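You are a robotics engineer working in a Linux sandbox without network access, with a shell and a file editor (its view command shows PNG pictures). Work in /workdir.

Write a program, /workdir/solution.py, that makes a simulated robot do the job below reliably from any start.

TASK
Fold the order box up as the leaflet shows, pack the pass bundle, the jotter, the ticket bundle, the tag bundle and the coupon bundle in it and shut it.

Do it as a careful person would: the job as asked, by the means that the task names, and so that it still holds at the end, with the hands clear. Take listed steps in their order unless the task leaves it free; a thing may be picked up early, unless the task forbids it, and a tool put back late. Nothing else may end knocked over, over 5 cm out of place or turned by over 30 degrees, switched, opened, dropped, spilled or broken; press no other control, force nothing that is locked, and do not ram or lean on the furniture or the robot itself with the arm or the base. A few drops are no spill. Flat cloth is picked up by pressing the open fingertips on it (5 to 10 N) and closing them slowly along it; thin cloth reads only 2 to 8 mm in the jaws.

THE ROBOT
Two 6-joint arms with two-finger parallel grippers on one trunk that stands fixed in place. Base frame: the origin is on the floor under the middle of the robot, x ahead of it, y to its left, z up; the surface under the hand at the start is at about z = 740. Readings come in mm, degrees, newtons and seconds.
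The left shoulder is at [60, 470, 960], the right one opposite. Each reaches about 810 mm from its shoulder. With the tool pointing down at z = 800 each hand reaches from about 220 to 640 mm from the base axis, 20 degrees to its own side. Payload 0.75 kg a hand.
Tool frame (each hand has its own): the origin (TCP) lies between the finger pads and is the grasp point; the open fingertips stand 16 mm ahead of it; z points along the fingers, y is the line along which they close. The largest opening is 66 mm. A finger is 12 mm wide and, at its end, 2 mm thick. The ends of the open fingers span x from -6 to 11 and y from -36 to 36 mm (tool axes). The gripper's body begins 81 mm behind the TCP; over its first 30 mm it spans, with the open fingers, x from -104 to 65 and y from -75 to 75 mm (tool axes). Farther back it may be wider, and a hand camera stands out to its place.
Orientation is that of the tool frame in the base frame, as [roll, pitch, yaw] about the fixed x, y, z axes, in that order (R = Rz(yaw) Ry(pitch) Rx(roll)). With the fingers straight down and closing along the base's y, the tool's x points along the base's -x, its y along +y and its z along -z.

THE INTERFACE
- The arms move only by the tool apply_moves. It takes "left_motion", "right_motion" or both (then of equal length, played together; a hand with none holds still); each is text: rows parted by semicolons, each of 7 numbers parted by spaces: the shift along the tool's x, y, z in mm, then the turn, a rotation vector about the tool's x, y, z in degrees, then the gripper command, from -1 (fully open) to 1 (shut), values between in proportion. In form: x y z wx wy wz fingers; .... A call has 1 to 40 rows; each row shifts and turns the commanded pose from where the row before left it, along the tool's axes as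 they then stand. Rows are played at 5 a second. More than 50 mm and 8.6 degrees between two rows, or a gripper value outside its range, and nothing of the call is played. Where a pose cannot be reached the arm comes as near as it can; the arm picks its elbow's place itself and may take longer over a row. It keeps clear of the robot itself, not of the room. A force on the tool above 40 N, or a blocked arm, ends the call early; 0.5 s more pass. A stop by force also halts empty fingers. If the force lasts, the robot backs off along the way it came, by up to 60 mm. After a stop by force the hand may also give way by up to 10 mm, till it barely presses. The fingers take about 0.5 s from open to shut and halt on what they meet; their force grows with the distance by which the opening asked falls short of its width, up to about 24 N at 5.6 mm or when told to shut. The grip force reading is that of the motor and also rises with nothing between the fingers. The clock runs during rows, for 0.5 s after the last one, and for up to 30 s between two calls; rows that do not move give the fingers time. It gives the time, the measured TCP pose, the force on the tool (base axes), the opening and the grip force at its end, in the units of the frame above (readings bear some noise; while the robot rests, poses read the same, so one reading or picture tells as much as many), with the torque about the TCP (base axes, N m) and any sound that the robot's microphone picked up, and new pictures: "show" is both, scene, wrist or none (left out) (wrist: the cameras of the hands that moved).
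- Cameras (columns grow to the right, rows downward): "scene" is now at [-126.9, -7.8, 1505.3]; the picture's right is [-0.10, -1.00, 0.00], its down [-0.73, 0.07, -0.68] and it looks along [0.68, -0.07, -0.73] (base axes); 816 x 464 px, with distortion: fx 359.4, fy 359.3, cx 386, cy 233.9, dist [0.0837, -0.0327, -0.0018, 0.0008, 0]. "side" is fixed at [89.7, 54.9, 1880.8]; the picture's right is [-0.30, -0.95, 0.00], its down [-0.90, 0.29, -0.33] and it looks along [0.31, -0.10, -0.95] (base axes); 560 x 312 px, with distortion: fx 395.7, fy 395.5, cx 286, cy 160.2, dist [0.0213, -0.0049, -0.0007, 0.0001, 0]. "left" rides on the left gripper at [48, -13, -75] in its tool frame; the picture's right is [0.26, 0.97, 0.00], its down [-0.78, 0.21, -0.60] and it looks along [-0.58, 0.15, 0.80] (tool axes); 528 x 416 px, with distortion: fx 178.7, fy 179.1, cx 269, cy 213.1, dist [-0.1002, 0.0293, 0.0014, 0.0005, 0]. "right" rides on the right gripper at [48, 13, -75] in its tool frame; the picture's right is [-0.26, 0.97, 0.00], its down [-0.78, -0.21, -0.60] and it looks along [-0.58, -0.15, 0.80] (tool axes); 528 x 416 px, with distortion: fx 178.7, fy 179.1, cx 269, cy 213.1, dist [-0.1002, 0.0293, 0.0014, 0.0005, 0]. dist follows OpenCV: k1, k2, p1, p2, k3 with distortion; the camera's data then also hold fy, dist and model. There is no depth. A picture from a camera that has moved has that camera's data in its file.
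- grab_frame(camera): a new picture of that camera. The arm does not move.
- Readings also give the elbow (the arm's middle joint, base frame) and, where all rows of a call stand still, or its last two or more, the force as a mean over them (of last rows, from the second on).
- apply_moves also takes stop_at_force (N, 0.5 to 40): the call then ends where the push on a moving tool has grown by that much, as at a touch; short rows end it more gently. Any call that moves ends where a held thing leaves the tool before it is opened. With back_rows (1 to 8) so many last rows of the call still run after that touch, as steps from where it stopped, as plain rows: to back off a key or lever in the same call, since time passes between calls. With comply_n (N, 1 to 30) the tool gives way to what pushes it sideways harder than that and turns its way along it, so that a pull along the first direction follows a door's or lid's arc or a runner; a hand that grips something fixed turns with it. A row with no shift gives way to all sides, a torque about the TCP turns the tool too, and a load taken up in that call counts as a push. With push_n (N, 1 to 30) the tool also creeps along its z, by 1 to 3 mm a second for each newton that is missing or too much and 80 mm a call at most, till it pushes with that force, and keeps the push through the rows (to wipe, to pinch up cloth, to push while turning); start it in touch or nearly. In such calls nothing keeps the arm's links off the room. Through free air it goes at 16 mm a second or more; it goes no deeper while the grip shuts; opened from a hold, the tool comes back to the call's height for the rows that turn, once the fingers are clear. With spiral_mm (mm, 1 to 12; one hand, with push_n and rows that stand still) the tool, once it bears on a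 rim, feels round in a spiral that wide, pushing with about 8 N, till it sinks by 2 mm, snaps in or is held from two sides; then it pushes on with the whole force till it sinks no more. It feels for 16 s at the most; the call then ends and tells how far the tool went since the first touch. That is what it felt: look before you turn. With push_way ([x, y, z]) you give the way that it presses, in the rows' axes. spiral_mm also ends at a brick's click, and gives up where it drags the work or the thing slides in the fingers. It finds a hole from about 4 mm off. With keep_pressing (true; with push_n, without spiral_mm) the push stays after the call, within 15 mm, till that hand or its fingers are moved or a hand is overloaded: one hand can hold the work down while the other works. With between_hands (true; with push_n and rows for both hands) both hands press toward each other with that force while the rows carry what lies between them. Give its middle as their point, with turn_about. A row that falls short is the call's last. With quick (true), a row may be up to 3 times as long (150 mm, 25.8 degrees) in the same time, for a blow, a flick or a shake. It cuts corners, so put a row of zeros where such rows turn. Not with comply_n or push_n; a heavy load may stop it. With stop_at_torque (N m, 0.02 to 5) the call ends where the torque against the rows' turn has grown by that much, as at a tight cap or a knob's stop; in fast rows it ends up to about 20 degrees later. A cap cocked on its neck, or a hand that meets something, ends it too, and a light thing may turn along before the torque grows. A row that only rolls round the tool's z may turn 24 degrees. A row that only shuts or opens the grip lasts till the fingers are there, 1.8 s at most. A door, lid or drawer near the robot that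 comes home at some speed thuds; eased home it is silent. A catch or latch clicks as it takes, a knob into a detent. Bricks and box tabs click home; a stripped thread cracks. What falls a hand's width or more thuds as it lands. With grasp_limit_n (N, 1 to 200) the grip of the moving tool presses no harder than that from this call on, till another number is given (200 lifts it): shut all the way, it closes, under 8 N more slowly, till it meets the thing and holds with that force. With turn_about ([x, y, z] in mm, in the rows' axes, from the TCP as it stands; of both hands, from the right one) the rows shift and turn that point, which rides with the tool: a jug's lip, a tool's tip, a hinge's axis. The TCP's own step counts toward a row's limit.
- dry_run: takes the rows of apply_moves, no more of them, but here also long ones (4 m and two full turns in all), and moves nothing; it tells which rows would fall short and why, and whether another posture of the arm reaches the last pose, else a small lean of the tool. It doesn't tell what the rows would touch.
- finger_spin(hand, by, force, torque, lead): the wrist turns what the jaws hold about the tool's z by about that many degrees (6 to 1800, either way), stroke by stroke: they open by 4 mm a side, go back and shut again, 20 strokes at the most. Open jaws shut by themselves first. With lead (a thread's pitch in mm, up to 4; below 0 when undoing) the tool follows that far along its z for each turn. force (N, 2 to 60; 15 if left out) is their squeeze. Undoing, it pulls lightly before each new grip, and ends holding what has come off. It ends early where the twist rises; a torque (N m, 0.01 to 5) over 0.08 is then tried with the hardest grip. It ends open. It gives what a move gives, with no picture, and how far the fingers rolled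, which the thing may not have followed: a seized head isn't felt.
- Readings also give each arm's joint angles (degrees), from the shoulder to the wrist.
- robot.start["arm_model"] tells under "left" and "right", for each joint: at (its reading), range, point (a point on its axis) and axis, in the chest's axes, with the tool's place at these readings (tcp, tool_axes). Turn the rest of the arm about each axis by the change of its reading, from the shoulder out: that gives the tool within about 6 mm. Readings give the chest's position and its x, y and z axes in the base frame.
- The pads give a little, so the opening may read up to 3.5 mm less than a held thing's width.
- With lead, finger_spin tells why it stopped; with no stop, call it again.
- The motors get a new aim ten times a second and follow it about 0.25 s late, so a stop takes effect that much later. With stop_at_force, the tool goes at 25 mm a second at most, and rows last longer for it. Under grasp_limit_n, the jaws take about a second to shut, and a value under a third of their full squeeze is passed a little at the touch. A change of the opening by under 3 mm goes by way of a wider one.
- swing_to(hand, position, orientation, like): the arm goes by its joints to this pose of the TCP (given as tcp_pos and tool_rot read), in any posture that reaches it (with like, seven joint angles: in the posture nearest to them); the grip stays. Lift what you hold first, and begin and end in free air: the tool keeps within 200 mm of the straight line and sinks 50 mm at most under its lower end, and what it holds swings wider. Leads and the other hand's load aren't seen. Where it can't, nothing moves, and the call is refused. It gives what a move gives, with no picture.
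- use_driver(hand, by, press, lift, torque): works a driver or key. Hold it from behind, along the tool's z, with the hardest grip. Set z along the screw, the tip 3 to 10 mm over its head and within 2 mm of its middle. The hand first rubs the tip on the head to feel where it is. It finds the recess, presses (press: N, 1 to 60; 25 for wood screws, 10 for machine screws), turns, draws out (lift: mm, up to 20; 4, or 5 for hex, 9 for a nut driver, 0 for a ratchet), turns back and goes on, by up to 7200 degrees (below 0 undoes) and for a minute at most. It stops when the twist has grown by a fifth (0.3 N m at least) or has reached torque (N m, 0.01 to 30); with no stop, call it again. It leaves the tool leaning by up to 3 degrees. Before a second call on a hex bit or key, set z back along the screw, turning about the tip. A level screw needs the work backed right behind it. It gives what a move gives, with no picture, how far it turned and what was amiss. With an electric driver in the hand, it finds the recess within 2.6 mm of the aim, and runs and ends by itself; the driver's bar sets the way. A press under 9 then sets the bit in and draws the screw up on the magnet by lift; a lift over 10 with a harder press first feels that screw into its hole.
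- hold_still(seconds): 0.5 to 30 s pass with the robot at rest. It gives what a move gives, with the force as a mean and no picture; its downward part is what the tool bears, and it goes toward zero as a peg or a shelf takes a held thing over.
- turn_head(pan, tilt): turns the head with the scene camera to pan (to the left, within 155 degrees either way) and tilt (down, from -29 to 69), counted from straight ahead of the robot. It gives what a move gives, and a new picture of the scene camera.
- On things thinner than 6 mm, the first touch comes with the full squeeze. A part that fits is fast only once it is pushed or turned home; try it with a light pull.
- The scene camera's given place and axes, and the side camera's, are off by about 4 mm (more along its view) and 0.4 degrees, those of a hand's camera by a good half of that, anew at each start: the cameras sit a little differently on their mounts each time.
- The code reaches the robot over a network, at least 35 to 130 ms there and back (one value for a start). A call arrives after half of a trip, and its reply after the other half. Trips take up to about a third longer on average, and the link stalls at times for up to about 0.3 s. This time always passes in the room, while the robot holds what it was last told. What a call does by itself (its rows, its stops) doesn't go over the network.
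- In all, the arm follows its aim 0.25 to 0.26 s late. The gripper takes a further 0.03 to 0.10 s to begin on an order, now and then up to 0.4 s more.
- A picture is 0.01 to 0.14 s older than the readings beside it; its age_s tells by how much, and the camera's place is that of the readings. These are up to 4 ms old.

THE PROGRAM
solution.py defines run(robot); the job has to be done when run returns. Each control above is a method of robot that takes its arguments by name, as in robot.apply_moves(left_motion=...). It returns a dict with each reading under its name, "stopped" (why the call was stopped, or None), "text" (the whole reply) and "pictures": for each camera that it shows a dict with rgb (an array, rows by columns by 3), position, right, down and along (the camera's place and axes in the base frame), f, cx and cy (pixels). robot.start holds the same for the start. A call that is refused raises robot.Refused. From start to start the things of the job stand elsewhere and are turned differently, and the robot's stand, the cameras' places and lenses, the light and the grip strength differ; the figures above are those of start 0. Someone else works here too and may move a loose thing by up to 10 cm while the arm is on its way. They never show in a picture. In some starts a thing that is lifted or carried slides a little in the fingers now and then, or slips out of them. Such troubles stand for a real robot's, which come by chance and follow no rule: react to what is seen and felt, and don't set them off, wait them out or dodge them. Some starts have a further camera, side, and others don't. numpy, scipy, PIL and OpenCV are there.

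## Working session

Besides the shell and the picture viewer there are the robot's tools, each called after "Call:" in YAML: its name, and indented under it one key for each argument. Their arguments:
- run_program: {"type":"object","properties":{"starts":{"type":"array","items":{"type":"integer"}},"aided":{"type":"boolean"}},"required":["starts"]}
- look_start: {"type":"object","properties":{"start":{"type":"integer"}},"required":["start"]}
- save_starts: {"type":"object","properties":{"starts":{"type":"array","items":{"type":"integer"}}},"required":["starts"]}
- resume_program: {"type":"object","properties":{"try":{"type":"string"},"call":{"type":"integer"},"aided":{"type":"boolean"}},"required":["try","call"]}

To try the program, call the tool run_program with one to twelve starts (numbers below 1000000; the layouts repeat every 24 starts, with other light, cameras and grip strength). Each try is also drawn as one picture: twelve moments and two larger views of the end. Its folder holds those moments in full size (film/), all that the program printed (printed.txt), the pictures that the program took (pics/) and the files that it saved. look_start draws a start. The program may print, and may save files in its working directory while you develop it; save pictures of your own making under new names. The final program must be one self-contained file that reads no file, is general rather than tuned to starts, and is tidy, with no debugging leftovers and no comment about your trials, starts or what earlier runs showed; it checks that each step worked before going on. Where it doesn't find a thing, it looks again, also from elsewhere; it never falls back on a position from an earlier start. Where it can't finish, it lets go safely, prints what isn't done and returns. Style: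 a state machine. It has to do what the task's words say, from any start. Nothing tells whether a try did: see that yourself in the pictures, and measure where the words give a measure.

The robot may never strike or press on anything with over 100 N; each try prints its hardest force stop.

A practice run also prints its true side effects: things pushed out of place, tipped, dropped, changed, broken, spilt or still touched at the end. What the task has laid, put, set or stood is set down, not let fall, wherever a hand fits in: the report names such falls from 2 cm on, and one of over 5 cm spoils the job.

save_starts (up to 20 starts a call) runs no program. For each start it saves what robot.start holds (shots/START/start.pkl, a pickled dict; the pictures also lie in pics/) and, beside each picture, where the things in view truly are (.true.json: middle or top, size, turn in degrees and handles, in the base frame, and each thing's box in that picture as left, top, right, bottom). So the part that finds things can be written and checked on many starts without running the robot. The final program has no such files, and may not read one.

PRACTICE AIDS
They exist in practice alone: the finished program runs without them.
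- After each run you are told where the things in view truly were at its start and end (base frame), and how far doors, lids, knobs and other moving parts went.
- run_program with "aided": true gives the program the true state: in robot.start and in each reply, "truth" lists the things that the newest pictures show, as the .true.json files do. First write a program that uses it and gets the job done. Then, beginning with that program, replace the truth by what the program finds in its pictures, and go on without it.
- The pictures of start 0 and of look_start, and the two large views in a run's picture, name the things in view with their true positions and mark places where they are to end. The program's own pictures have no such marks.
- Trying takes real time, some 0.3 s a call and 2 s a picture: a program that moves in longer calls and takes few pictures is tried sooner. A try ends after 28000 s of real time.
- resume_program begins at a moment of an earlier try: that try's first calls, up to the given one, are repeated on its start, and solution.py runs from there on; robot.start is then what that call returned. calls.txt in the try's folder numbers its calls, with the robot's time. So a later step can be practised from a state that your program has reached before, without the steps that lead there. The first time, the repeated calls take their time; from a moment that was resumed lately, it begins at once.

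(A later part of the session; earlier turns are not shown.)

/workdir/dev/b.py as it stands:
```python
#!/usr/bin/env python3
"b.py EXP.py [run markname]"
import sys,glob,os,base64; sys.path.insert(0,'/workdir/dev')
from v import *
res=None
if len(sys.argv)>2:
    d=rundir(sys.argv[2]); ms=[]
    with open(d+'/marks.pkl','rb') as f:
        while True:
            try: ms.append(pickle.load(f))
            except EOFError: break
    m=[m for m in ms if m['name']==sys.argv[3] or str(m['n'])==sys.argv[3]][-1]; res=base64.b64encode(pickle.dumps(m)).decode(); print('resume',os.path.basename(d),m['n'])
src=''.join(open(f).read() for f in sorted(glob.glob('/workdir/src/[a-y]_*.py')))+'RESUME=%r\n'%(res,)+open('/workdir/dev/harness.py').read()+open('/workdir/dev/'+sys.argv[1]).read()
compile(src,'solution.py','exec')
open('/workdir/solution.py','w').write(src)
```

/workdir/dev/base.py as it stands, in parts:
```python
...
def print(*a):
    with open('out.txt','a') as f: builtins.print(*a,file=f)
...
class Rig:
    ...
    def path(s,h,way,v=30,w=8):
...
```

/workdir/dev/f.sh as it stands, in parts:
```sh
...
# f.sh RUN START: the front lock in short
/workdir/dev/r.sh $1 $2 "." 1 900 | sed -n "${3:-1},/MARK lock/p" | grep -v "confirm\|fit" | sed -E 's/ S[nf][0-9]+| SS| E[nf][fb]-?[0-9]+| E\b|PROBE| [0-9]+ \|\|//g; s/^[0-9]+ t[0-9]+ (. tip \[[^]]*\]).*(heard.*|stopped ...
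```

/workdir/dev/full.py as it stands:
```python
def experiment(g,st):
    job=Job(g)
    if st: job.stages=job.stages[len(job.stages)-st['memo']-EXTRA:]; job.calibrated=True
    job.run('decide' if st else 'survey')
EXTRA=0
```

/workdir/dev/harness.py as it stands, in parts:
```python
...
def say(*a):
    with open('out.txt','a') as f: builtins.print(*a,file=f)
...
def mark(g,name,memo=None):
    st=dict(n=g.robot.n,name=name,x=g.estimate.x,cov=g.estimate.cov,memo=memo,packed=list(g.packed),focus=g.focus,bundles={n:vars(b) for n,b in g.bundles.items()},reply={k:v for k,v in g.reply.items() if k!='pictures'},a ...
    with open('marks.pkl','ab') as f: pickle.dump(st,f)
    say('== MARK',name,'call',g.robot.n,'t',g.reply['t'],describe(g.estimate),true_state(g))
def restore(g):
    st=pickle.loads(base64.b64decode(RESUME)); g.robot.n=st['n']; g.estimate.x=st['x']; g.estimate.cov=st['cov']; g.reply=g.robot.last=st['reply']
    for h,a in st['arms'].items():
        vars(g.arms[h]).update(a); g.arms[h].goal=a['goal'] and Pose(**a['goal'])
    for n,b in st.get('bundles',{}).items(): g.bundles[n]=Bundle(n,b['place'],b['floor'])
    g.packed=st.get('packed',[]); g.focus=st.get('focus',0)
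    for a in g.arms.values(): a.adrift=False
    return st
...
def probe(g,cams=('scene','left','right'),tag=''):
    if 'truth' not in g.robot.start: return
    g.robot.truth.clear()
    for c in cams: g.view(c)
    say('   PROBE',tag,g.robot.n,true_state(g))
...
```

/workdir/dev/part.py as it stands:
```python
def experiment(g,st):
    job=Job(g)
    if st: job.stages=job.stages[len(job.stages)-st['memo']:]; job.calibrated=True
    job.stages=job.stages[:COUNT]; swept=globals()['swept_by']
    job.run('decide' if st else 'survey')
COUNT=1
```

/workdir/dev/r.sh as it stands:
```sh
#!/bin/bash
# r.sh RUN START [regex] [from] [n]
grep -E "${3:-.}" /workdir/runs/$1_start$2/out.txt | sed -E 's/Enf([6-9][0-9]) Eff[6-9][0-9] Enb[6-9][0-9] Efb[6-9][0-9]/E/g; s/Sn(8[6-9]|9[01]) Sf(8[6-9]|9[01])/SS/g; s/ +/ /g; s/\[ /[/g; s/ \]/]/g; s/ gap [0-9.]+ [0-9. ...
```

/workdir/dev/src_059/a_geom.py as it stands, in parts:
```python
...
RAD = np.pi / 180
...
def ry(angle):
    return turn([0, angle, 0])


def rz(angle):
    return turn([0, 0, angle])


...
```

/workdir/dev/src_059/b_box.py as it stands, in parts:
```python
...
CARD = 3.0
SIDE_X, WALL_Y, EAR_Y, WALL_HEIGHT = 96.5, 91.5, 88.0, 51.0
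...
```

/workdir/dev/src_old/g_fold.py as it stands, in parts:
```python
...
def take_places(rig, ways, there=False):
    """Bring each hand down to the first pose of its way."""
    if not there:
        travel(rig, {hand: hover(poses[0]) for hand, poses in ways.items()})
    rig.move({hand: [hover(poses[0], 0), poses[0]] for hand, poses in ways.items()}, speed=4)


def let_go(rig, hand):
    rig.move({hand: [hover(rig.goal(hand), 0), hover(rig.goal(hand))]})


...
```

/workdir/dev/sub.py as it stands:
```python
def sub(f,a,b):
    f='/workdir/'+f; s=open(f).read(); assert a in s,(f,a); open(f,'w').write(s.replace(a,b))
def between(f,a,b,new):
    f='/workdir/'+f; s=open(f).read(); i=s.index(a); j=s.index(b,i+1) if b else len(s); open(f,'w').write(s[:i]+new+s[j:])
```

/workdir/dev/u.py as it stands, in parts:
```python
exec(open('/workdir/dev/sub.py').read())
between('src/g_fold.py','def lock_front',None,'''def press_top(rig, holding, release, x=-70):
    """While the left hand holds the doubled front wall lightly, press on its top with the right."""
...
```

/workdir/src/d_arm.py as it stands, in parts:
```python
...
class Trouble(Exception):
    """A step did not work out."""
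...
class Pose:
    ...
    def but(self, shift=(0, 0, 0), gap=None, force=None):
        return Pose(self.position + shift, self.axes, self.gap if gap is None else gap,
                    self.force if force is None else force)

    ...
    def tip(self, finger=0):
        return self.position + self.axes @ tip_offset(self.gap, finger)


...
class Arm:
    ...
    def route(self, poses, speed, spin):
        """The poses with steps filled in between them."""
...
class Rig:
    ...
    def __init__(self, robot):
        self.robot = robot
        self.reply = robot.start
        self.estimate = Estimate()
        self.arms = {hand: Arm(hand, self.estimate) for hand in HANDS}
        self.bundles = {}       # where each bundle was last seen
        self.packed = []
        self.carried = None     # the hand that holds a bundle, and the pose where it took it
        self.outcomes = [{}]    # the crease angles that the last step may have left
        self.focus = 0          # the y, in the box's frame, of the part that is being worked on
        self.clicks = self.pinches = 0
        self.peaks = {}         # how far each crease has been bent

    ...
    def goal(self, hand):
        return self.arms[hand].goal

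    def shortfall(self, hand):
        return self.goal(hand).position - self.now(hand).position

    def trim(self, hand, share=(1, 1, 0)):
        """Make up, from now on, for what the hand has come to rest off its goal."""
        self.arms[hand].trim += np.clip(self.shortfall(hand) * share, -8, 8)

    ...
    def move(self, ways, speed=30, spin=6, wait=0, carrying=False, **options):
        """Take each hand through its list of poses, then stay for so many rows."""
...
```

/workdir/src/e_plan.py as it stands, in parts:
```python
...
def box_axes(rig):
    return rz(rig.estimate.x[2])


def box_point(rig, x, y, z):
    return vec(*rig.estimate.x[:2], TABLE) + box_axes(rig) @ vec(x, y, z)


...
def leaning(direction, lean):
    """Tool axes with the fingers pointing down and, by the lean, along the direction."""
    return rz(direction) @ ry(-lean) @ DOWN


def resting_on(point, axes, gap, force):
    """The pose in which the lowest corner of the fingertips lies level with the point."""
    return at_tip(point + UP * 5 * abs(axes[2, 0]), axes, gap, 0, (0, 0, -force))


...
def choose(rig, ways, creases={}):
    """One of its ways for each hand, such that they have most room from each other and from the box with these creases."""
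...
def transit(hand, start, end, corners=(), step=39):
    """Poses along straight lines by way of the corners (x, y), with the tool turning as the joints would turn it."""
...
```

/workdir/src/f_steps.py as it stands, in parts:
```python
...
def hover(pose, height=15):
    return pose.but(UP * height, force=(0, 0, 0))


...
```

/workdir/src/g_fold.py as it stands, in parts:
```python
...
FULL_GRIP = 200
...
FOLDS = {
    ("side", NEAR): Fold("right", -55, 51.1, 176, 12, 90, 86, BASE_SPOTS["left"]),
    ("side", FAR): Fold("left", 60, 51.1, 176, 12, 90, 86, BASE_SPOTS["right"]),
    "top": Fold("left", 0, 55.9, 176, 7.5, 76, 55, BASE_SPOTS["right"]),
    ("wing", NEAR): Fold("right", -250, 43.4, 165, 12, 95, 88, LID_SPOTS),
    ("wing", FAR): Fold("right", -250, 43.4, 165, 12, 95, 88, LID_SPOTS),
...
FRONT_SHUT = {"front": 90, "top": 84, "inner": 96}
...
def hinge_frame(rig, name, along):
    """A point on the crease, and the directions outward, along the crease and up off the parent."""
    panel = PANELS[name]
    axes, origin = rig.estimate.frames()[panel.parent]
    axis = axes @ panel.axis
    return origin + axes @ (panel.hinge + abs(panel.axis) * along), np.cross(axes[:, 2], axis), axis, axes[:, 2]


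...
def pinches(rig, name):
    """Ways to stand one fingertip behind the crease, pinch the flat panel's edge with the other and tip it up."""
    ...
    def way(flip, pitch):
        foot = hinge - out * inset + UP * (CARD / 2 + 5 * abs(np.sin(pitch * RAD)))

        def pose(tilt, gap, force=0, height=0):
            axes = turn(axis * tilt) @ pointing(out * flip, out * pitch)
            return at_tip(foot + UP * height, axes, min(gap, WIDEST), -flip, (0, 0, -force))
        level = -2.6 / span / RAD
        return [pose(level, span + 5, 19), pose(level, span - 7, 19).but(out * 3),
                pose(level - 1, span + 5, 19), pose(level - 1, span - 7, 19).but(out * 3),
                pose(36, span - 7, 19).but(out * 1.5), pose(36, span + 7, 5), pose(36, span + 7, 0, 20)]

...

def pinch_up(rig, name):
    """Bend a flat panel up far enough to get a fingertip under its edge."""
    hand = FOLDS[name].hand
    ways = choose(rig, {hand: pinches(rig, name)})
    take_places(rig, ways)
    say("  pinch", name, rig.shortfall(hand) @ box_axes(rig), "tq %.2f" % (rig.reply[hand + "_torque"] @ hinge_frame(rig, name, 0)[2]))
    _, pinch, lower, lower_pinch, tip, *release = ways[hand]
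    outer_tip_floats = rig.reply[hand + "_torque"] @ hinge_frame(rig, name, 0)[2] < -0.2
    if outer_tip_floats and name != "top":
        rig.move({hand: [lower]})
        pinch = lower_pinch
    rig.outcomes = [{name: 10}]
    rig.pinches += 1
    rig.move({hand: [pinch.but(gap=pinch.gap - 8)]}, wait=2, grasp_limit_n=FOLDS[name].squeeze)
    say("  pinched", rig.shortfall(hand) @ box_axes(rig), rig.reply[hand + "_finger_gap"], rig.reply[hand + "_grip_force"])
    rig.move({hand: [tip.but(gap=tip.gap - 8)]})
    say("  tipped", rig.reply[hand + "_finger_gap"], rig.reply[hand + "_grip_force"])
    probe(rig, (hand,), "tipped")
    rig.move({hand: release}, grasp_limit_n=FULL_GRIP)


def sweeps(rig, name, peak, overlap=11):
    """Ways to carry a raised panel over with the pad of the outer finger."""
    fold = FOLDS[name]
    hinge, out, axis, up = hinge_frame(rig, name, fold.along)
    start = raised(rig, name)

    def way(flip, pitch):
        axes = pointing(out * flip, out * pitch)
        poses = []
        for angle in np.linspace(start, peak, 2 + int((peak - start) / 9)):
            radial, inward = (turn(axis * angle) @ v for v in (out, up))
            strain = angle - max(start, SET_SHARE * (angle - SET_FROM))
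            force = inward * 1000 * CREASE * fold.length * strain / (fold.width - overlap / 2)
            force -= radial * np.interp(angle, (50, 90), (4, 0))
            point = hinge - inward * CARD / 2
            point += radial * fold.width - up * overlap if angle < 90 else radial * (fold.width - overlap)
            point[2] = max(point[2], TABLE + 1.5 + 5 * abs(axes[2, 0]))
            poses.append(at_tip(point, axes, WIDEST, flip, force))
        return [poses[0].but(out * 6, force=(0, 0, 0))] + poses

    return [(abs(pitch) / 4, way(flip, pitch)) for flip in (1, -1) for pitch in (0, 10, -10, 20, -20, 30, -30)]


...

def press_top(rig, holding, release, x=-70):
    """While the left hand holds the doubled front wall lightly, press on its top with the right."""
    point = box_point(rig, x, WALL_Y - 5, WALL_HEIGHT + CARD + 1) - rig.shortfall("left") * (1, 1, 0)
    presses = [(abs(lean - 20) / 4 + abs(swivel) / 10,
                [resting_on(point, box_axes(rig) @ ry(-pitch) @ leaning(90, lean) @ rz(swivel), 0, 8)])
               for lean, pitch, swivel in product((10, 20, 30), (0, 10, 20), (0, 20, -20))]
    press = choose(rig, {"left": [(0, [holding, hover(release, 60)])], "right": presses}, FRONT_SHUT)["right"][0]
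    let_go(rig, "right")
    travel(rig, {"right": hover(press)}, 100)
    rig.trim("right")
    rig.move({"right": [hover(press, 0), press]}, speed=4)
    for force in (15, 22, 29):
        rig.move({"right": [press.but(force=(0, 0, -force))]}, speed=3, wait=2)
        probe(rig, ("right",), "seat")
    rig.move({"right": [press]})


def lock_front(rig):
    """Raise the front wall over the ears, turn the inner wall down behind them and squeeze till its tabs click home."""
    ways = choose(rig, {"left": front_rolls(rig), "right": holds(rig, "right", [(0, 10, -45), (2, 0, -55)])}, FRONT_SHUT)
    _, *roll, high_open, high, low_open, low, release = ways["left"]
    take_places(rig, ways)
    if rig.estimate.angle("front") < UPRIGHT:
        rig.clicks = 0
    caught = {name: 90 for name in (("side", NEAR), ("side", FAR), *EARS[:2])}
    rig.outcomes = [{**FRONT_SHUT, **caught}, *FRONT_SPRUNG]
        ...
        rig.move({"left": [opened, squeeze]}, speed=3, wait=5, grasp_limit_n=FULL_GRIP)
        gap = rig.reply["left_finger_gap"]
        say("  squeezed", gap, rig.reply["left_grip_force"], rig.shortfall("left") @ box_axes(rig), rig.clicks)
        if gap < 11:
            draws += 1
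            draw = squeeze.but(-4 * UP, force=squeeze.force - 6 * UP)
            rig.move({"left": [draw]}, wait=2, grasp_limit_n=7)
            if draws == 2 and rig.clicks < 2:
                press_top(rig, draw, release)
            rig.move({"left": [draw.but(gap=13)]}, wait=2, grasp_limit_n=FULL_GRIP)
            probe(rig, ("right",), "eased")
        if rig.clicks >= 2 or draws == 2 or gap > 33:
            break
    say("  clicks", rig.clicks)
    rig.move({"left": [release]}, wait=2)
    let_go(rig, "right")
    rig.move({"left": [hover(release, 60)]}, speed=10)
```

```bash
cd /workdir && dev/r.sh 064 24 "." 1 100 | cut -c1-170; ls runs | tail -8; cat dev/sub.py dev/m.py
```

```text
 choose [13.3 17.3 34.6]
 confirm 1.00 [0.6 0.3 0.]
 PROBE lifted 266 || (394 2 2) F52 T5 I44 SS Enf84 Eff85 Enb80
 fit [97.8 97.8] [591, 591] (402 5 1.4) F25 T4 I61 SS E || (394 2 2) F26 T5 I58 SS E
 choose [15.8 15.3 22.2]
 confirm 0.98 [0.4 0.1 0.]
 PROBE risen 278 || (395 2 1) F90 T7 I74 Sn86 E
 PROBE rolled 280 || (395 2 1) F90 T13 I126 Sf86 E
 squeezed 10.0 20.8 [-0.7 0.7 -5.2] 0
 PROBE eased 284 || (395 2 1) F90 T50 I122 Sf88 E
 squeezed 8.1 30.8 [3.1 0.6 2.2] 0
 choose [11.9 18. 26.9]
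 PROBE seat 291 || (401 5 1) F90 T62 I117 SS E
 PROBE seat 293 || (401 4 1) F90 T64 I115 SS E
 PROBE seat 295 || (400 4 1) F90 T64 I116 SS E
 PROBE eased 298 || (400 6 2) F90 T57 I119 SS E
 clicks 0
 fit [93.3 98.5 98.5 98.2 90.7] [562, 650, 652, 644, 494] (407 3 -1.9) F51 T49 I58 SS E || (399 0 -2) F52 T36 I75 SS E
 choose [15.8 14.1 20.6]
 confirm 1.00 [0.5 1. 0.1]
 PROBE risen 310 || (400 -1 -2) F90 T36 I75 Sn88 E
 PROBE rolled 312 || (400 -1 -2) F87 T45 I98 Sf87 E
 squeezed 8.1 28.9 [-1.9 1.1 0.1] 0
 PROBE eased 316 || (401 -2 -3) F90 T56 I119 Sn88 E
 squeezed 8.2 25.4 [1.8 2. 3.] 0
 choose [11.9 18. 27.]
320 t558 r tip [-32.1 74.1 93.2] err [38.9 -10.9 21.2] 10.3 F [-2.4 -20.6 16.1] gap 0.0 21.8 ['the left forearm leant on something, up to 25 N']
321 t560 r tip [-29.8 74.1 69.2] err [41.2 -10.6 12.3] 9.3 F [3. 2.3 -2.9] gap 0.0 21.8 stopped in row 6 (left hand): the arm was blocked; the commanded pose ['the left f
 TROUBLE 321 work stopped in row 6 (left hand): the arm was blocked; the commanded pose is now the measured one
322 t561 l tip [46.6 106.6 4.4] err [-1.1 0.3 -0.4] 0.2 F [4.4 -2.8 2.5] gap 18.2 4.5 ['hardest press of base, trunk or arm so far: 31 N']
323 t564 l tip [62.2 108.8 94.7] err [-2.7 -0.5 -3.7] 0.6 F [5.3 -4.1 -2.2] gap 16.6 2.2 ['hardest press of base, trunk or arm so far: 31 N']
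324 t566 r tip [-28.5 77.6 74.2] err [1.2 3.2 4.9] 1.1 F [3.1 8.7 -1.3] gap 10.0 0.1 ['hardest press of base, trunk or arm so far: 31 N']
325 t567 r tip [-36.6 63.7 119.3] err [1.3 2.9 13.4] 1.7 F [3.9 8.6 -1.8] gap 10.0 0.2 ['hardest press of base, trunk or arm so far: 31 N']
326 t569 l tip [63.5 110.8 129.9] err [0. 0.5 -0.1] 0.5 F [-1. 0.3 -3.9] gap 16.6 3.1 ['hardest press of base, trunk or arm so far: 31 N']
327 t570 l tip [63.7 110.8 127.9] err [0.2 0.6 -2.1] 0.4 F [-0.4 -1.4 -0.4] gap 22.8 1.9 ['hardest press of base, trunk or arm so far: 31 N']
328 t571 r tip [-38.1 64.3 145.8] err [-0.2 3.6 15.7] 1.8 F [0.6 0.3 -3.4] gap 10.0 0.1 ['hardest press of base, trunk or arm so far: 31 N']
329 t572 r tip [-38. 63.1 138.9] err [-0.1 2.5 8.8] 1.1 F [-0.6 0.5 0.9] gap 10.0 0.2 ['hardest press of base, trunk or arm so far: 31 N']
330 t576 l tip [-54.4 145.9 167.7] err [-0.3 -0.7 -1.8] 0.4 F [4. -4. -1.3] gap 66.0 0.0 ['hardest press of base, trunk or arm so far: 31 N']
330 t576 r tip [-44.1 -152. 167.8] err [-0.3 -1.8 -1.7] 0.3 F [3.1 4.3 -0.7] gap 66.0 0.1 ['hardest press of base, trunk or arm so far: 31 N']
 fit [74. 99.1 99.1 97.3 94.5] [150, 654, 652, 618, 545] (448 38 0.5) F51 T51 I56 SS E || (440 35 1) F52 T34 I75 Sn88 E
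 choose [5.4 20. 46.7]
334 t580 l tip [36.8 40.8 13.9] err [-3. 0.6 -4.2] 0.9 F [-7.4 5.9 2.] gap 0.0 24.2 ['hardest press of base, trunk or arm so far: 31 N']
334 t580 r tip [-2.2 -201.6 16.6] err [-2.2 -1.6 -2.3] 0.3 F [1. 0.6 1.8] gap 0.0 21.9 ['hardest press of base, trunk or arm so far: 31 N']
 confirm 1.00 [0.2 1.1 0.]
336 t582 l tip [41.6 38.9 3.4] err [1.5 -1.1 0.4] 0.3 F [3.3 -4.2 13.6] gap 0.0 24.3 ['hardest press of base, trunk or arm so far: 31 N']
336 t582 r tip [1.8 -199.3 3.7] err [1.8 0.7 -0.1] 0.2 F [-0.8 -0.7 13.1] gap 0.0 22.6 ['hardest press of base, trunk or arm so far: 31 N']
337 t584 l tip [-16.8 0.4 4.4] err [-3.6 -6.8 1.4] 1.0 F [9.4 -4.9 3.8] gap 0.0 23.9 ['hardest press of base, trunk or arm so far: 31 N']
337 t584 r tip [-55.7 -233.9 4.] err [-0.3 -1.5 0.1] 0.6 F [7.4 4.4 9.3] gap 0.0 21.7 ['hardest press of base, trunk or arm so far: 31 N']
338 t585 l tip [-18. 0.5 4.3] err [-4.9 -6.7 1.3] 1.6 F [9.9 -9.4 6.2] gap 0.0 24.4 ['hardest press of base, trunk or arm so far: 31 N']
338 t585 r tip [-56. -233.8 4.] err [-0.6 -1.3 0.1] 0.6 F [0.5 -1.8 10.5] gap 0.0 22.1 ['hardest press of base, trunk or arm so far: 31 N']
339 t586 l tip [41.8 40.6 15.4] err [1.8 0.6 -2.6] 0.3 F [2.5 -2.3 -3.3] gap 0.0 24.3 ['hardest press of base, trunk or arm so far: 31 N']
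339 t586 r tip [1. -199.6 17.8] err [0.9 0.4 -1.1] 0.3 F [1.5 1. -3.6] gap 0.0 22.4 ['hardest press of base, trunk or arm so far: 31 N']
340 t589 l tip [-48. 148.5 169.6] err [0. -0.5 0.1] 0.1 F [4.3 -4.2 -0.3] gap 65.5 0.0 ['hardest press of base, trunk or arm so far: 31 N']
340 t589 r tip [-47.7 -149.9 168.3] err [-0.6 -0.3 -1.2] 0.3 F [3.7 3.8 -1.1] gap 65.9 0.2 ['hardest press of base, trunk or arm so far: 31 N']
 fit [97.8] [641] (404 11 -0.2) F51 T51 I56 SS E || (396 6 0) F50 T34 I74 SS E
 choose [15.8 14.8 21.1]
344 t593 l tip [30.6 184.9 47.7] err [0.6 0.7 1.6] 0.4 F [-3.3 1.1 2.8] gap 43.9 0.1 ['hardest press of base, trunk or arm so far: 31 N']
344 t593 r tip [-0.8 -53.8 19.2] err [-0.7 1.3 -0.5] 0.4 F [-0.1 1. 2.3] gap 55.5 0.0 ['hardest press of base, trunk or arm so far: 31 N']
 confirm 1.00 [1.3 1. 0.1]
346 t595 l tip [29.6 184.6 30.4] err [-0.4 0.5 -0.7] 0.4 F [-3.4 1.9 2.] gap 43.9 0.1 ['hardest press of base, trunk or arm so far: 31 N']
346 t595 r tip [-0.5 -55.8 5.] err [-0.5 -0.8 0.3] 0.3 F [4.1 5.1 25.2] gap 55.2 0.1 ['hardest press of base, trunk or arm so far: 31 N']
347 t599 l tip [26.3 76.8 53.3] err [-3.5 -1.4 -1.9] 1.2 F [-9.8 13.4 6.1] gap 44.6 1.8 ['hardest press of base, trunk or arm so far: 31 N']
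 PROBE risen 348 || (396 5 0) F90 T34 I74 Sn88 E
349 t602 l tip [27.9 75.7 25.7] err [-2.1 -1.3 -2.5] 0.3 F [-6.2 7.3 3.7] gap 32.0 1.9 ['hardest press of base, trunk or arm so far: 31 N']
 PROBE rolled 350 || (397 5 -1) F88 T45 I99 Sf87 E
351 t605 l tip [29.5 85.7 21.1] err [-0.5 -2.4 0.1] 0.4 F [7.1 -6.5 -3.] gap 8.1 27.1 ['hardest press of base, trunk or arm so far: 31 N']
 squeezed 8.1 27.1 [0.5 2.4 -0.1] 0
352 t606 l tip [28.4 85.6 15.6] err [-1.7 -2.4 -1.4] 0.5 F [-1.2 -0.2 6.8] gap 9.0 5.8 ['hardest press of base, trunk or arm so far: 31 N']
353 t608 l tip [26.2 85.5 11.4] err [-3.8 -2.5 -5.6] 0.5 F [2. -2.4 2.5] gap 13.3 1.5 ['hardest press of base, trunk or arm so far: 31 N']
 PROBE eased 354 || (397 5 -1) F90 T56 I120 Sn88 E
355 t611 l tip [26.7 84.8 8.4] err [-3.3 -3.3 -1.7] 0.6 F [6.4 -6.7 -2.9] gap 8.2 24.4 ['hardest press of base, trunk or arm so far: 31 N']
 squeezed 8.2 24.4 [3.3 3.3 1.7] 0
356 t612 l tip [26.8 84.6 5.1] err [-3.3 -3.4 -0.9] 0.7 F [2.8 -3.1 5.9] gap 9.0 4.4 ['hardest press of base, trunk or arm so far: 31 N']
 choose [11.9 20. 25.7]
357 t613 r tip [0.5 -55.3 18.7] err [0.5 -0.4 -1.] 0.3 F [1.2 1.8 -4.3] gap 55.5 0.0 ['hardest press of base, trunk or arm so far: 31 N']
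358 t617 r tip [-75. 83.8 69.6] err [-1.6 0.9 -1.9] 0.6 F [0.3 0. 1.9] gap 0.0 24.0 ['hardest press of base, trunk or arm so far: 31 N']
359 t619 r tip [-72.8 82.1 56.2] err [0.5 -1. -0.4] 0.2 F [-0.3 -1.3 12.1] gap 0.0 23.7 ['hardest press of base, trunk or arm so far: 31 N']
360 t620 r tip [-72.8 81.8 56.3] err [0.5 -1.3 -0.3] 0.2 F [3.3 7.3 15.6] gap 0.0 24.2 ['hardest press of base, trunk or arm so far: 31 N']
 PROBE seat 361 || (398 4 -1) F90 T62 I118 SS E
362 t622 r tip [-72.9 81.4 55.9] err [0.4 -1.7 -0.7] 0.1 F [4. 8.4 23.8] gap 0.0 24.0 ['hardest press of base, trunk or arm so far: 31 N']
 PROBE seat 363 || (398 4 -1) F90 T66 I113 SS E
364 t623 r tip [-72.9 80.5 54.7] err [0.4 -2.5 -1.9] 0.2 F [5.5 12.9 30.5] gap 0.0 24.6 ['hardest press of base, trunk or arm so far: 31 N']
 PROBE seat 365 || (398 4 -1) F90 T78 I102 SS E
366 t625 r tip [-73.5 79.9 54.1] err [-0.2 -3.1 -2.5] 0.5 F [0.9 2.9 4.1] gap 0.0 24.2 ['heard: click, click', 'hardest press of base, trunk or arm so far: 31 N']
367 t626 l tip [26.5 86.5 4.7] err [-3.5 -1.6 -1.3] 0.6 F [-3.7 1.9 7.7] gap 13.3 0.3 ['hardest press of base, trunk or arm so far: 31 N']
 PROBE eased 368 || (398 4 -1) F90 T79 I101 SS E
 clicks 2
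369 t627 l tip [28.9 90.1 11.5] err [-1.1 1. -2.6] 0.5 F [4.3 -2.7 -3.9] gap 55.6 0.0 ['hardest press of base, trunk or arm so far: 31 N']
370 t628 r tip [-71.4 82.3 70.4] err [1.9 -0.8 -1.2] 0.1 F [0.1 0.9 -4.1] gap 0.0 24.2 ['hardest press of base, trunk or arm so far: 31 N']
371 t630 l tip [31.2 88.8 72.1] err [1.1 -0.2 -1.9] 0.2 F [0.9 -1.1 -2.7] gap 55.6 0.1 ['hardest press of base, trunk or arm so far: 31 N']
372 t634 l tip [-51. 148. 168.] err [-0.7 0.3 -1.5] 0.2 F [4.4 -3.6 -0.4] gap 63.7 0.1 ['hardest press of base, trunk or arm so far: 31 N']
372 t634 r tip [-47.8 -150.1 169.3] err [-0.8 -0.6 -0.3] 0.2 F [3.6 4. 0.3] gap 66.0 0.1 ['hardest press of base, trunk or arm so far: 31 N']
 fit [98.1 75.7 97.2 98.3 66.7] [689, 199, 668, 689, 2] (404 6 -2.2) F91 T66 I100 SS E || (397 2 -2) F90 T78 I101 SS E
== MARK lock the front wall call 375 t 633.6 (404 6 -2.2) F90 T84 I96 SS E || (397 2 -2) F90 T78 I101 SS E
376 t639 l tip [-92. 420.3 263.3] err [1.4 -0.6 -0.7] 0.3 F [0.6 -1. -2.2] gap 63.7 0.2 ['hardest press of base, trunk or arm so far: 31 N']
376 t639 r tip [-59.6 -438.3 265.1] err [1.3 0.1 1.1] 0.2 F [0.3 0.4 -3.3] gap 66.0 0.1 ['hardest press of base, trunk or arm so far: 31 N']
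061_start29
061_start30
061_start31
061_start32
061_start34
062_start30
063_start24
064_start24
def sub(f,a,b):
    f='/workdir/'+f; s=open(f).read(); assert a in s,(f,a); open(f,'w').write(s.replace(a,b))
def between(f,a,b,new):
    f='/workdir/'+f; s=open(f).read(); i=s.index(a); j=s.index(b,i+1) if b else len(s); open(f,'w').write(s[:i]+new+s[j:])
#!/usr/bin/env python3
"""m.py RUN name1 name2 ... : montage; scene pics are cropped"""
import sys,glob,os
from PIL import Image, ImageDraw
run=sys.argv[1]
d=sorted(glob.glob(f'/workdir/runs/{int(run):03d}_*'))[0] if run.isdigit() else run
crop=(230,130,610,400); ims=[]; cols=3; S=(528,416)
for n in sorted(sys.argv[2:],key=lambda a:"=" not in a):
    if n.startswith('crop='): crop=tuple(map(int,n[5:].split(','))); continue
    if n.startswith('cols='): cols=int(n[5:]); continue
    if n.startswith('size='): S=tuple(map(int,n[5:].split(','))); continue
    k=n.rstrip('slrd'); 
    for ch in n[len(k):]:
        cam={'s':'scene','l':'left','r':'right','d':'side'}[ch]
        f=(glob.glob(f'{d}/**/c{int(k):03d}_{cam}.png',recursive=True)+['none'])[0]
        if not os.path.exists(f): print('no',f); continue
        im=Image.open(f).convert('RGB')
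        if cam=='scene': im=im.crop(crop)
        elif cam in('left','right'): im=im.rotate(180)
        im=im.resize(S,Image.LANCZOS).point(lambda v:int(255*(v/255)**0.8))
        ImageDraw.Draw(im).text((3,3),f'{k} {cam}',fill=(255,0,0)); ims.append(im)
W=Image.new('RGB',(S[0]*min(cols,len(ims)),S[1]*((len(ims)+cols-1)//cols)))
for i,im in enumerate(ims): W.paste(im,(i%cols*S[0],i//cols*S[1]))
W.save('/workdir/pics/m.png')
```

```bash
cd /workdir && for s in 24 25 26 27 28 29 30 31 32 34; do echo "== $s"; dev/r.sh 061 $s "." 1 900 | sed -n '/MARK turn in ear 4/,/MARK crease the front/p' | grep -v "confirm\|choose" | sed -E 's/ S[nf][0-9]+| SS| E[nf][fb]-?[0-9]+| E\b|PROBE//g' | cut -c1-130; done
```

```text
== 24
== MARK turn in ear 4 call 222 t 403.9 (398 10 1.6) || (390 6 2)
 pinch top [0.3 -0.3 0.2] tq -0.54
 pinched [-0.2 -6.9 -0.4] 56.7 5.1
 tipped 52.0 6.8
  tipped 229 || (390 8 2) T17 I25
 fit [96.1 96.1] [519, 519] (400 7 1.6) T8 || (392 4 2) T3 I6
 pinch top [-0.5 -0. 0.] tq -0.31
 pinched [-0.8 -6.7 -0.2] 57.7 6.2
 tipped 51.7 6.8
  tipped 241 || (393 5 2) T18 I32
 fit [97.1 97.1] [536, 536] (402 6 1.4) T12 || (394 2 2) T4 I10
 fold top 131 short [1.5 2.5 1.6]
 fold top 131 short [1.9 2. 1.2]
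 fold top 131 short [2.1 0.6 1.3]
 at peak [0.3 0.4 -0.9] [-0.1, -0.8, -0.6]
  peak 254 || (394 2 2) F2 T14 I124
 fit [86. 91.1 86.1 98.6 86.1] [383, 439, 342, 606, 342] (402 6 1.4) T8 I72 || (395 2 2) T7 I73
== MARK crease the front wall's top call 260 t 462.8 (402 6 1.4) T8 I72 || (395 2 2) T7 I73
== 25
== 26
== MARK turn in ear 4 call 162 t 315.5 (395 6 1.0) || (397 9 2)
 pinch top [-0.3 -0.6 0.2] tq 0.73
 pinched [-0.4 -2.8 0.6] 59.8 9.6
 tipped 56.7 5.3
  tipped 168 || (397 12 2) T27 I17
 fit [96.6 96.6] [534, 533] (395 7 0.9) T9 || (398 10 1) T8 I2
 fold top 131 short [3.7 1.5 1.4]
 fold top 131 short [3.6 2. 1.4]
 fold top 131 short [2.9 2.1 0.8]
 at peak [-3.4 0.4 -1.7] [-4.3, 6.5, 2.1]
  peak 181 || (398 10 1) F3 T118 I12
 fit [98.4 98.4 84. 95.6 98.4] [637, 637, 311, 560, 639] (395 7 1.0) T75 || (398 10 1) T68 I5
== MARK crease the front wall's top call 187 t 358.0 (395 7 1.0) T75 || (398 10 1) T68 I5
== 27
== 28
== 29
== MARK turn in ear 4 call 204 t 374.5 (396 7 0.8) || (394 6 1)
 pinch top [0.3 0.5 -0.] tq 0.35
 pinched [0.4 -2.1 0.1] 63.2 6.3
 tipped 59.5 6.0
  tipped 210 || (394 7 1) T31 I15
 fit [97.8 97.8] [546, 546] (396 7 0.7) T8 || (394 5 1) T10
 pinch top [0.7 -0.1 0.] tq 0.02
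 pinched [1. -1.2 0.2] 61.2 6.5
 tipped 57.5 6.0
  tipped 221 || (394 6 1) T39 I14
 fit [97.8 97.8] [547, 547] (397 8 0.6) T13 || (394 6 1) T14
 fold top 131 short [2.2 1.1 1.2]
 fold top 131 short [2.1 1.2 1.]
 fold top 131 short [2.1 1.4 1.]
 at peak [1. 1.7 -0.3] [-3.1, 6.5, 0.8]
  peak 234 || (394 6 1) F6 T124 I8
 fit [99.5 99.5 99.5 97.8 99.5] [655, 655, 655, 590, 656] (397 8 0.6) T76 || (395 7 1) T73
== MARK crease the front wall's top call 240 t 431.0 (397 8 0.6) T76 || (395 7 1) T73
== 30
== MARK turn in ear 4 call 233 t 424.2 (396 7 0.2) || (400 7 0)
 pinch top [1.5 0.4 0.9] tq -0.08
 pinched [1.6 -0.7 1.1] 60.5 9.4
 tipped 57.6 5.7
  tipped 239 || (400 8 0) T26 I19
 fit [97.4 97.4] [544, 544] (397 5 -0.1) T9 || (401 5 0) T7 I3
 fold top 131 short [3.1 3.5 1.1]
 fold top 131 short [3.5 2.6 1.5]
 fold top 131 short [2.9 1.6 0.9]
 at peak [-2.4 0.5 -2.3] [-1.1, 2.0, -0.9]
  peak 252 || (401 5 0) F2 T115 I13
 fit [99.1 99.1 98.8 97.9 97.4] [645, 645, 640, 596, 612] (397 5 -0.2) T75 || (401 5 0) T67 I7
== MARK crease the front wall's top call 258 t 467.1 (397 5 -0.2) T75 || (401 5 0) T67 I7
== 31
== MARK turn in ear 4 call 242 t 463.6 (397 4 0.4) || (397 4 1)
 pinch top [1. -1. 0.5] tq -0.34
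 pinched [1. -6.1 0.1] 59.5 4.9
 tipped 49.2 0.0
  tipped 249 || (398 5 1)
 fit [97.9 97.9] [547, 547] (400 2 0.1) || (400 1 1)
 pinch top [0.6 -0.2 0.3] tq 0.04
 pinched [0.5 0.8 0.5] 58.5 6.9
 tipped 56.2 4.5
  tipped 260 || (401 0 1) T28 I15
 fit [97.8 97.8] [545, 545] (401 -1 -0.1) T7 || (401 -1 1) T8
 fold top 131 short [4.4 3.5 1.1]
 fold top 131 short [4.1 3.6 0.6]
 fold top 131 short [1.9 2.5 0.3]
 at peak [-2. -1.4 0.6] [3.5, -2.3, 0.4]
  peak 273 || (401 -1 1) F2 T120 I9
 fit [98.8 98.9 98.9 97.1 98.8] [637, 641, 641, 577, 639] (402 -1 -0.1) T75 || (401 -1 1) T70 I3
== MARK crease the front wall's top call 279 t 525.0 (402 -1 -0.1) T75 || (401 -1 1) T70 I3
== 32
== MARK turn in ear 4 call 187 t 357.3 (399 3 -0.1) || (393 2 0)
 pinch top [0. -0.3 -1.2] tq 0.78
 pinched [0.1 -2.9 -0.9] 64.4 5.6
 tipped 58.3 5.9
  tipped 193 || (393 3 0) T30 I15
 fit [97.6 97.6] [542, 542] (400 3 -0.1) T8 || (393 3 0) T9
 pinch top [-0.9 0.8 -1.5] tq 0.50
 pinched [-1.1 0.2 -0.8] 61.2 0.3
 tipped 57.2 5.8
  tipped 204 || (394 2 0) T38 I16
 fit [97.4 97.4] [538, 538] (401 1 -0.3) T14 || (394 1 0) T13
 fold top 131 short [1.8 -0.5 3.2]
 fold top 131 short [1.8 1.1 1.]
 fold top 131 short [1.8 1.8 -0.1]
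 at peak [1.6 2.1 -0.2] [-2.7, 3.4, 3.5]
  peak 217 || (394 1 0) F6 T123 I10
 fit [99.1 99.1 84.1 95.7 99.1] [643, 643, 309, 547, 642] (401 2 -0.3) T77 || (394 1 0) T72 I4
== MARK crease the front wall's top call 223 t 415.4 (401 2 -0.3) T77 || (394 1 0) T72 I4
== 34
== MARK turn in ear 4 call 268 t 471.2 (393 6 1.5) || (397 8 1)
 pinch top [1.1 0.8 -0.3] tq -0.18
 pinched [1.1 -0.6 -0.] 62.8 5.9
 tipped 59.3 6.0
  tipped 274 || (397 8 1) T30 I16
 fit [95.3 95.3] [512, 512] (394 1 1.4) T10 || (398 3 1) T9
 fold top 131 short [3.8 3.9 1.2]
 fold top 131 short [3.9 2.7 1.1]
 fold top 131 short [-0.8 -1.3 -0.8]
 at peak [-1.1 0.6 -2.] [-0.6, 3.4, 0.5]
  peak 287 || (398 1 1) F2 T121 I10
 fit [98. 98. 98.3 97. 98.] [629, 629, 635, 580, 629] (395 1 1.1) T75 || (398 2 1) T70 I4
== MARK crease the front wall's top call 293 t 515.3 (395 1 1.1) T75 || (398 2 1) T70 I4
```

```bash
cd /workdir && cat dev/ps.py; python3 dev/ps.py 061 | cut -c1-150 | head -120
```

```text
import sys,glob,re
rows=[]
for d in sorted(sum([glob.glob('/workdir/runs/%s_*'%r) for r in sys.argv[1:]],[])):
    L=open(d+'/out.txt').read().split('\n')
    for i,l in enumerate(L):
        if l.startswith('  pinch ') and L[i+1].startswith('  pinched') and L[i+2].startswith('  tipped'):
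            name=l[8:l.index('[')].replace("'",'').replace(' ',''); v=lambda s:[float(x) for x in re.search(r'\[(.*?)\]',s)[1].split()]
            a,b=v(l),v(L[i+1]); k=1 if name in('top','flap') else 0
            tq=float(l.split('tq')[1]) if 'tq' in l else 0; t=L[i+2].split()
            rows.append((name,'%s:%+.1f/%+.0f/%.0f%s'%(d[-2:],tq,b[k]-a[k],float(t[1]),'' if float(t[2])>1.5 else 'X')))
for n in sorted({r[0] for r in rows}): print(n,' '.join(r[1] for r in rows if r[0]==n))
(side,-1) 24:+0.2/+2/48 24:+0.2/+1/45 25:+0.3/+4/52 26:+0.3/+2/49 27:+0.0/+1/48 28:+0.7/+5/50 29:+0.6/+3/52 30:+0.1/+2/51 31:+0.0/+1/49 31:-0.1/-1/46 
(side,1) 24:+0.2/-2/44X 24:+0.4/-2/40X 25:+0.2/-2/41X 25:-0.1/-0/48 26:+0.1/+1/40X 27:+0.1/+2/43X 28:-0.4/-1/44X 29:-0.1/-1/39X 30:-0.1/+0/50 31:-0.5/
(wing,-1) 26:+0.4/+2/46 29:+0.3/+2/44 32:+0.2/+3/35X 34:-0.0/+1/35X
(wing,1) 26:-0.7/-2/40 29:+0.2/-1/34X 32:+0.0/-2/35X 34:-0.1/+0/36X 34:-0.0/-2/39
flap 26:+0.4/+2/44 29:+0.6/+3/42 32:+0.0/+2/43 34:-0.1/+1/40
top 24:-0.5/-7/52 24:-0.3/-7/52 26:+0.7/-2/57 29:+0.3/-3/60 29:+0.0/-1/58 30:-0.1/-1/58 31:-0.3/-5/49X 31:+0.0/+1/56 32:+0.8/-3/58 32:+0.5/-1/57 34:-0
```

```bash
cd /workdir && cat > /tmp/p.py <<'EOF'
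import sys; sys.path.insert(0,'/workdir/dev')
from sub import *
between('src/g_fold.py','def press_top','def lock_front','''def press_top(rig, holding, x=-70):
    """While the left hand holds the doubled front wall lightly, go round it with the right and press on the wall's top."""
    point = box_point(rig, x, WALL_Y - 5, WALL_HEIGHT + CARD + 1) - rig.shortfall("left") * (1, 1, 0)
    start, corner = hover(rig.goal("right"), 70), box_point(rig, x - 15, -45, 0)[:2]

    def way(lean, pitch, swivel):
        press = resting_on(point, box_axes(rig) @ ry(-pitch) @ leaning(90, lean) @ rz(swivel), 0, 8)
        return [start, *transit("right", start, hover(press), [corner]), press]

    presses = [(abs(lean - 20) / 4 + abs(swivel) / 10, way(lean, pitch, swivel))
               for lean, pitch, swivel in product((10, 20, 30), (0, 10, 20), (0, 20, -20))]
    *route, press = choose(rig, {"left": [(0, [holding])], "right": presses}, FRONT_SHUT)["right"]
    let_go(rig, "right")
    rig.move({"right": route}, speed=20)
    rig.trim("right")
    rig.move({"right": [hover(press, 0), press]}, speed=4)
    for force in (15, 22, 29, 34):
        if rig.clicks < 2:
            rig.move({"right": [press.but(force=(0, 0, -force))]}, speed=3, wait=2)
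            probe(rig, ("right",), "seat")
    rig.move({"right": [press, *route[::-1]]}, speed=20)


''')
sub('src/g_fold.py','press_top(rig, draw, release)','press_top(rig, draw)')
sub('src/g_fold.py','level = -2.6 / span / RAD','level = -2.6 / span / RAD + (rig.heel if name == "top" else 0)')
between('src/g_fold.py','def pinch_up','def sweeps','''def pinch_up(rig, name):
    """Bend a flat panel up far enough to get a fingertip under its edge."""
    hand = FOLDS[name].hand
    _, out, axis, _ = hinge_frame(rig, name, 0)
    ways = choose(rig, {hand: pinches(rig, name)})
    take_places(rig, ways)
    say("  pinch", name, rig.shortfall(hand) @ box_axes(rig), "tq %.2f" % (rig.reply[hand + "_torque"] @ axis))
    _, pinch, lower, lower_pinch, tip, *release = ways[hand]
    outer_tip_floats = rig.reply[hand + "_torque"] @ axis < -0.2
    if outer_tip_floats and name != "top":
        rig.move({hand: [lower]})
        pinch = lower_pinch
    rig.move({hand: [pinch.but(gap=pinch.gap - 8)]}, wait=2, grasp_limit_n=FOLDS[name].squeeze)
    say("  pinched", rig.shortfall(hand) @ box_axes(rig), rig.reply[hand + "_finger_gap"], rig.reply[hand + "_grip_force"])
    if name == "top" and rig.shortfall(hand) @ out < -4.5:
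        rig.heel += 1
        raise Trouble("the inner fingertip slid onto the inner wall")
    rig.outcomes = [{name: 10}]
    rig.pinches += 1
    rig.move({hand: [tip.but(gap=tip.gap - 8)]})
    say("  tipped", rig.reply[hand + "_finger_gap"], rig.reply[hand + "_grip_force"])
    probe(rig, (hand,), "tipped")
    rig.move({hand: release}, grasp_limit_n=FULL_GRIP)


''')
sub('src/d_arm.py','''        self.peaks = {} ''','''        self.heel = 0           # degrees by which a pinch is tipped to load its inner fingertip
        self.peaks = {} ''')
sub('dev/harness.py',"focus=g.focus,","focus=g.focus,peaks=g.peaks,clicks=g.clicks,")
sub('dev/harness.py',"g.focus=st.get('focus',0)","g.focus=st.get('focus',0); g.peaks=st.get('peaks',{}); g.clicks=st.get('clicks',0)")
EOF
python3 /tmp/p.py && python3 dev/b.py part.py 061:24 260
```

```text
resume 061_start24 260
```

Call:
resume_program:
  try: "061_start24"
  call: 260
  aided: true

```text
start 24: the program ran to its end; ended at 541 s after 49 calls; force stops 0; side effects: none; picture: runs/065_start24/film.png
truly, at the start (base frame, mm): order box middle [429.0, -9.0, 741.0], turned -164.0 degrees; pass bundle middle [344.0, 384.0, 748.0], turned 69.0 degrees; order box inside top [430.0, -11.0, 743.0], turned -164.0 degrees; jotter middle [547.0, 389.0, 748.0], turned 61.0 degrees; ticket bundle middle [256.0, -279.0, 748.0], turned 95.0 degrees; tag bundle middle [353.0, -396.0, 748.0], turned -115.0 degrees; coupon bundle middle [571.0, -435.0, 748.0], turned -55.0 degrees; order box right back ear middle [344.0, -155.0, 741.0], turned to 0.0 degrees (shut 90.0, open 0.0); order box right lid wing middle [386.0, -264.0, 741.0], turned to 0.0 degrees (shut 90.0, open 0.0); order box back wall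 middle [462.0, -122.0, 741.0], turned to -0.0 degrees (shut 90.0, open 0.0); order box wall top middle [389.0, 131.0, 741.0], turned to -0.0 degrees (shut 90.0, open 0.0); order box lid middle [493.0, -230.0, 741.0], turned to 0.0 degrees (shut 90.0, open 0.0); order box front wall middle [397.0, 103.0, 741.0], turned to -0.0 degrees (shut 90.0, open 0.0); order box right front ear middle [279.0, 70.0, 741.0], turned to -0.0 degrees (shut 90.0, open 0.0); order box inner wall middle [381.0, 158.0, 741.0], turned to -0.0 degrees (shut 90.0, open 0.0); order box right side middle [312.0, -43.0, 741.0], turned to 0.0 degrees (shut 90.0, open 0.0)
truly, at the end (base frame, mm): order box middle [396.0, -6.0, 742.0], turned -179.0 degrees; pass bundle middle [344.0, 384.0, 748.0], turned 69.0 degrees; order box inside top [396.0, -8.0, 743.0], turned -179.0 degrees; jotter middle [547.0, 389.0, 748.0], turned 61.0 degrees; ticket bundle middle [322.0, -492.0, 748.0], turned -5.0 degrees; tag bundle middle [439.0, -452.0, 748.0], turned -178.0 degrees; coupon bundle middle [571.0, -435.0, 748.0], turned -55.0 degrees; order box lid flap middle [404.0, -343.0, 742.0], turned to 0.4 degrees (shut 90.0, open 0.0); order box right lid wing middle [290.0, -241.0, 742.0], turned to 0.4 degrees (shut 90.0, open 0.0); order box lid middle [401.0, -235.0, 741.0], turned to 0.0 degrees (shut 90.0, open 0.0); order box left lid wing middle [513.0, -236.0, 742.0], turned to 0.4 degrees (shut 90.0, open 0.0); order box right back ear middle [329.0, -101.0, 768.0], turned to 79.6 degrees (shut 90.0, open 0.0); order box wall top middle [394.0, 82.0, 793.0], turned to 78.0 degrees (shut 90.0, open 0.0); order box back wall middle [399.0, -123.0, 741.0], turned to -0.0 degrees (shut 90.0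, open 0.0); order box right front ear middle [326.0, 81.0, 768.0], turned to 89.6 degrees (shut 90.0, open 0.0); order box front wall middle [394.0, 86.0, 767.0], turned to 89.6 degrees (shut 90.0, open 0.0)
truly, parts that move: order box right back ear turns from 90 (shut) to 0 (open) degrees: 0 at the start, 0 to 80 on the way, 79.6 at the end; order box right lid wing turns from 90 (shut) to 0 (open) degrees: 0 at the start, 0 to 0.5 on the way, 0.4 at the end; order box back wall turns from 90 (shut) to 0 (open) degrees: -0 at the start, -0.2 to 0.2 on the way, -0 at the end; order box wall top turns from 90 (shut) to 0 (open) degrees: -0 at the start, -0 to 79.7 on the way, 78 at the end; order box lid turns from 90 (shut) to 0 (open) degrees: 0 at the start, -0.1 to 0 on the way, 0 at the end; order box front wall turns from 90 (shut) to 0 (open) degrees: -0 at the start, -0.1 to 90.6 on the way, 89.6 at the end; order box right front ear turns from 90 (shut) to 0 (open) degrees: -0 at the start, -0 to 90.5 on the way, 89.6 at the end; order box inner wall turns from 90 (shut) to 0 (open) degrees: -0 at the start, -0 to 125.5 on the way, 101.1 at the end
```

```bash
cd /workdir && dev/r.sh 065 24 "." 1 100 | cut -c1-150
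cat > dev/final.py <<'EOF'
#!/usr/bin/env python3
"build the tidy solution"
import glob,re,sys
src=open('/workdir/src/0_head.txt').read()+'\n'.join(open(f).read().strip('\n')+'\n\n' for f in sorted(glob.glob('/workdir/src/[a-y]_*.py')))
src='\n'.join(l for l in src.split('\n') if not re.match(r'\s*(say|probe|mark)\(',l)).rstrip('\n')+'\n'
compile(src,'solution.py','exec')
open(sys.argv[1] if len(sys.argv)>1 else '/workdir/solution.py','w').write(src)
print(len(src.split('\n')),'lines')
EOF
cat > src/0_head.txt <<'EOF'
"""Fold the order box up, pack the five bundles in it and shut it.

A model of the box (its place and fourteen creases) is fitted to the camera pictures, together with
the errors of the arms and cameras. A state machine (Job) works through the stages: it brings the box
to where the hands can reach it, does one step, looks at the result and repeats the step if need be.
"""
EOF
python3 dev/final.py /tmp/final.py
```

```text
 choose [13.3 17.3 34.6]
 confirm 1.00 [0.6 0.3 0.]
 PROBE lifted 266 || (395 3 1) F52 T5 I44 SS Enf84 Eff85 Enb80
 fit [97.8 97.9] [592, 594] (402 6 1.4) F25 T5 I61 SS E || (395 3 1) F26 T5 I58 SS Enf84 Eff84 Enb80
 choose [15.8 15.3 22.2]
 confirm 0.99 [0.7 0. 0.]
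 PROBE risen 278 || (396 3 1) F90 T7 I74 Sn86 E
279 t497 l tip [32.6 76.4 26.2] err [2.7 0.4 -2.] 3.5 F [7.3 -6.1 -0.3] gap 35.6 1.0 stopped in row 10 (left hand): the held thing left the tool; the 
 PROBE rolled 281 || (394 3 2) F90 T13 I126 Sf86 E
 squeezed 9.5 24.4 [0.7 1.7 -6.9] 0
 PROBE eased 285 || (395 4 2) F90 T50 I122 Sf88 E
 squeezed 8.1 29.5 [2.6 2.8 -2.3] 0
 choose [11.9 20. 26.6]
 PROBE seat 292 || (395 1 2) F90 T64 I116 SS E
293 t519 r tip [-71.9 84.3 55.4] err [-0.2 -1. -1.2] 0.6 F [3.2 4.9 27.4] gap 0.0 24.7 ['heard: click, click']
 PROBE seat 294 || (395 1 2) F90 T80 I101 SS E
 PROBE eased 297 || (395 2 2) F90 T78 I101 Sf89 E
 clicks 2
 fit [93.4 96.3 96.2 95.6 65.1] [670, 631, 627, 628, -30] (403 -3 1.3) F91 T73 I118 SS E || (396 -6 1) F90 T78 I101 Sf89 E
== MARK lock the front wall call 308 t 536.3 (403 -3 1.3) F90 T84 I96 SS E || (396 -6 1) F90 T78 I101 Sf89 E
1932 lines
```

```bash
cd /workdir && cp -r src dev/src_065 && python3 dev/b.py full.py
```

```text
(no output)
```

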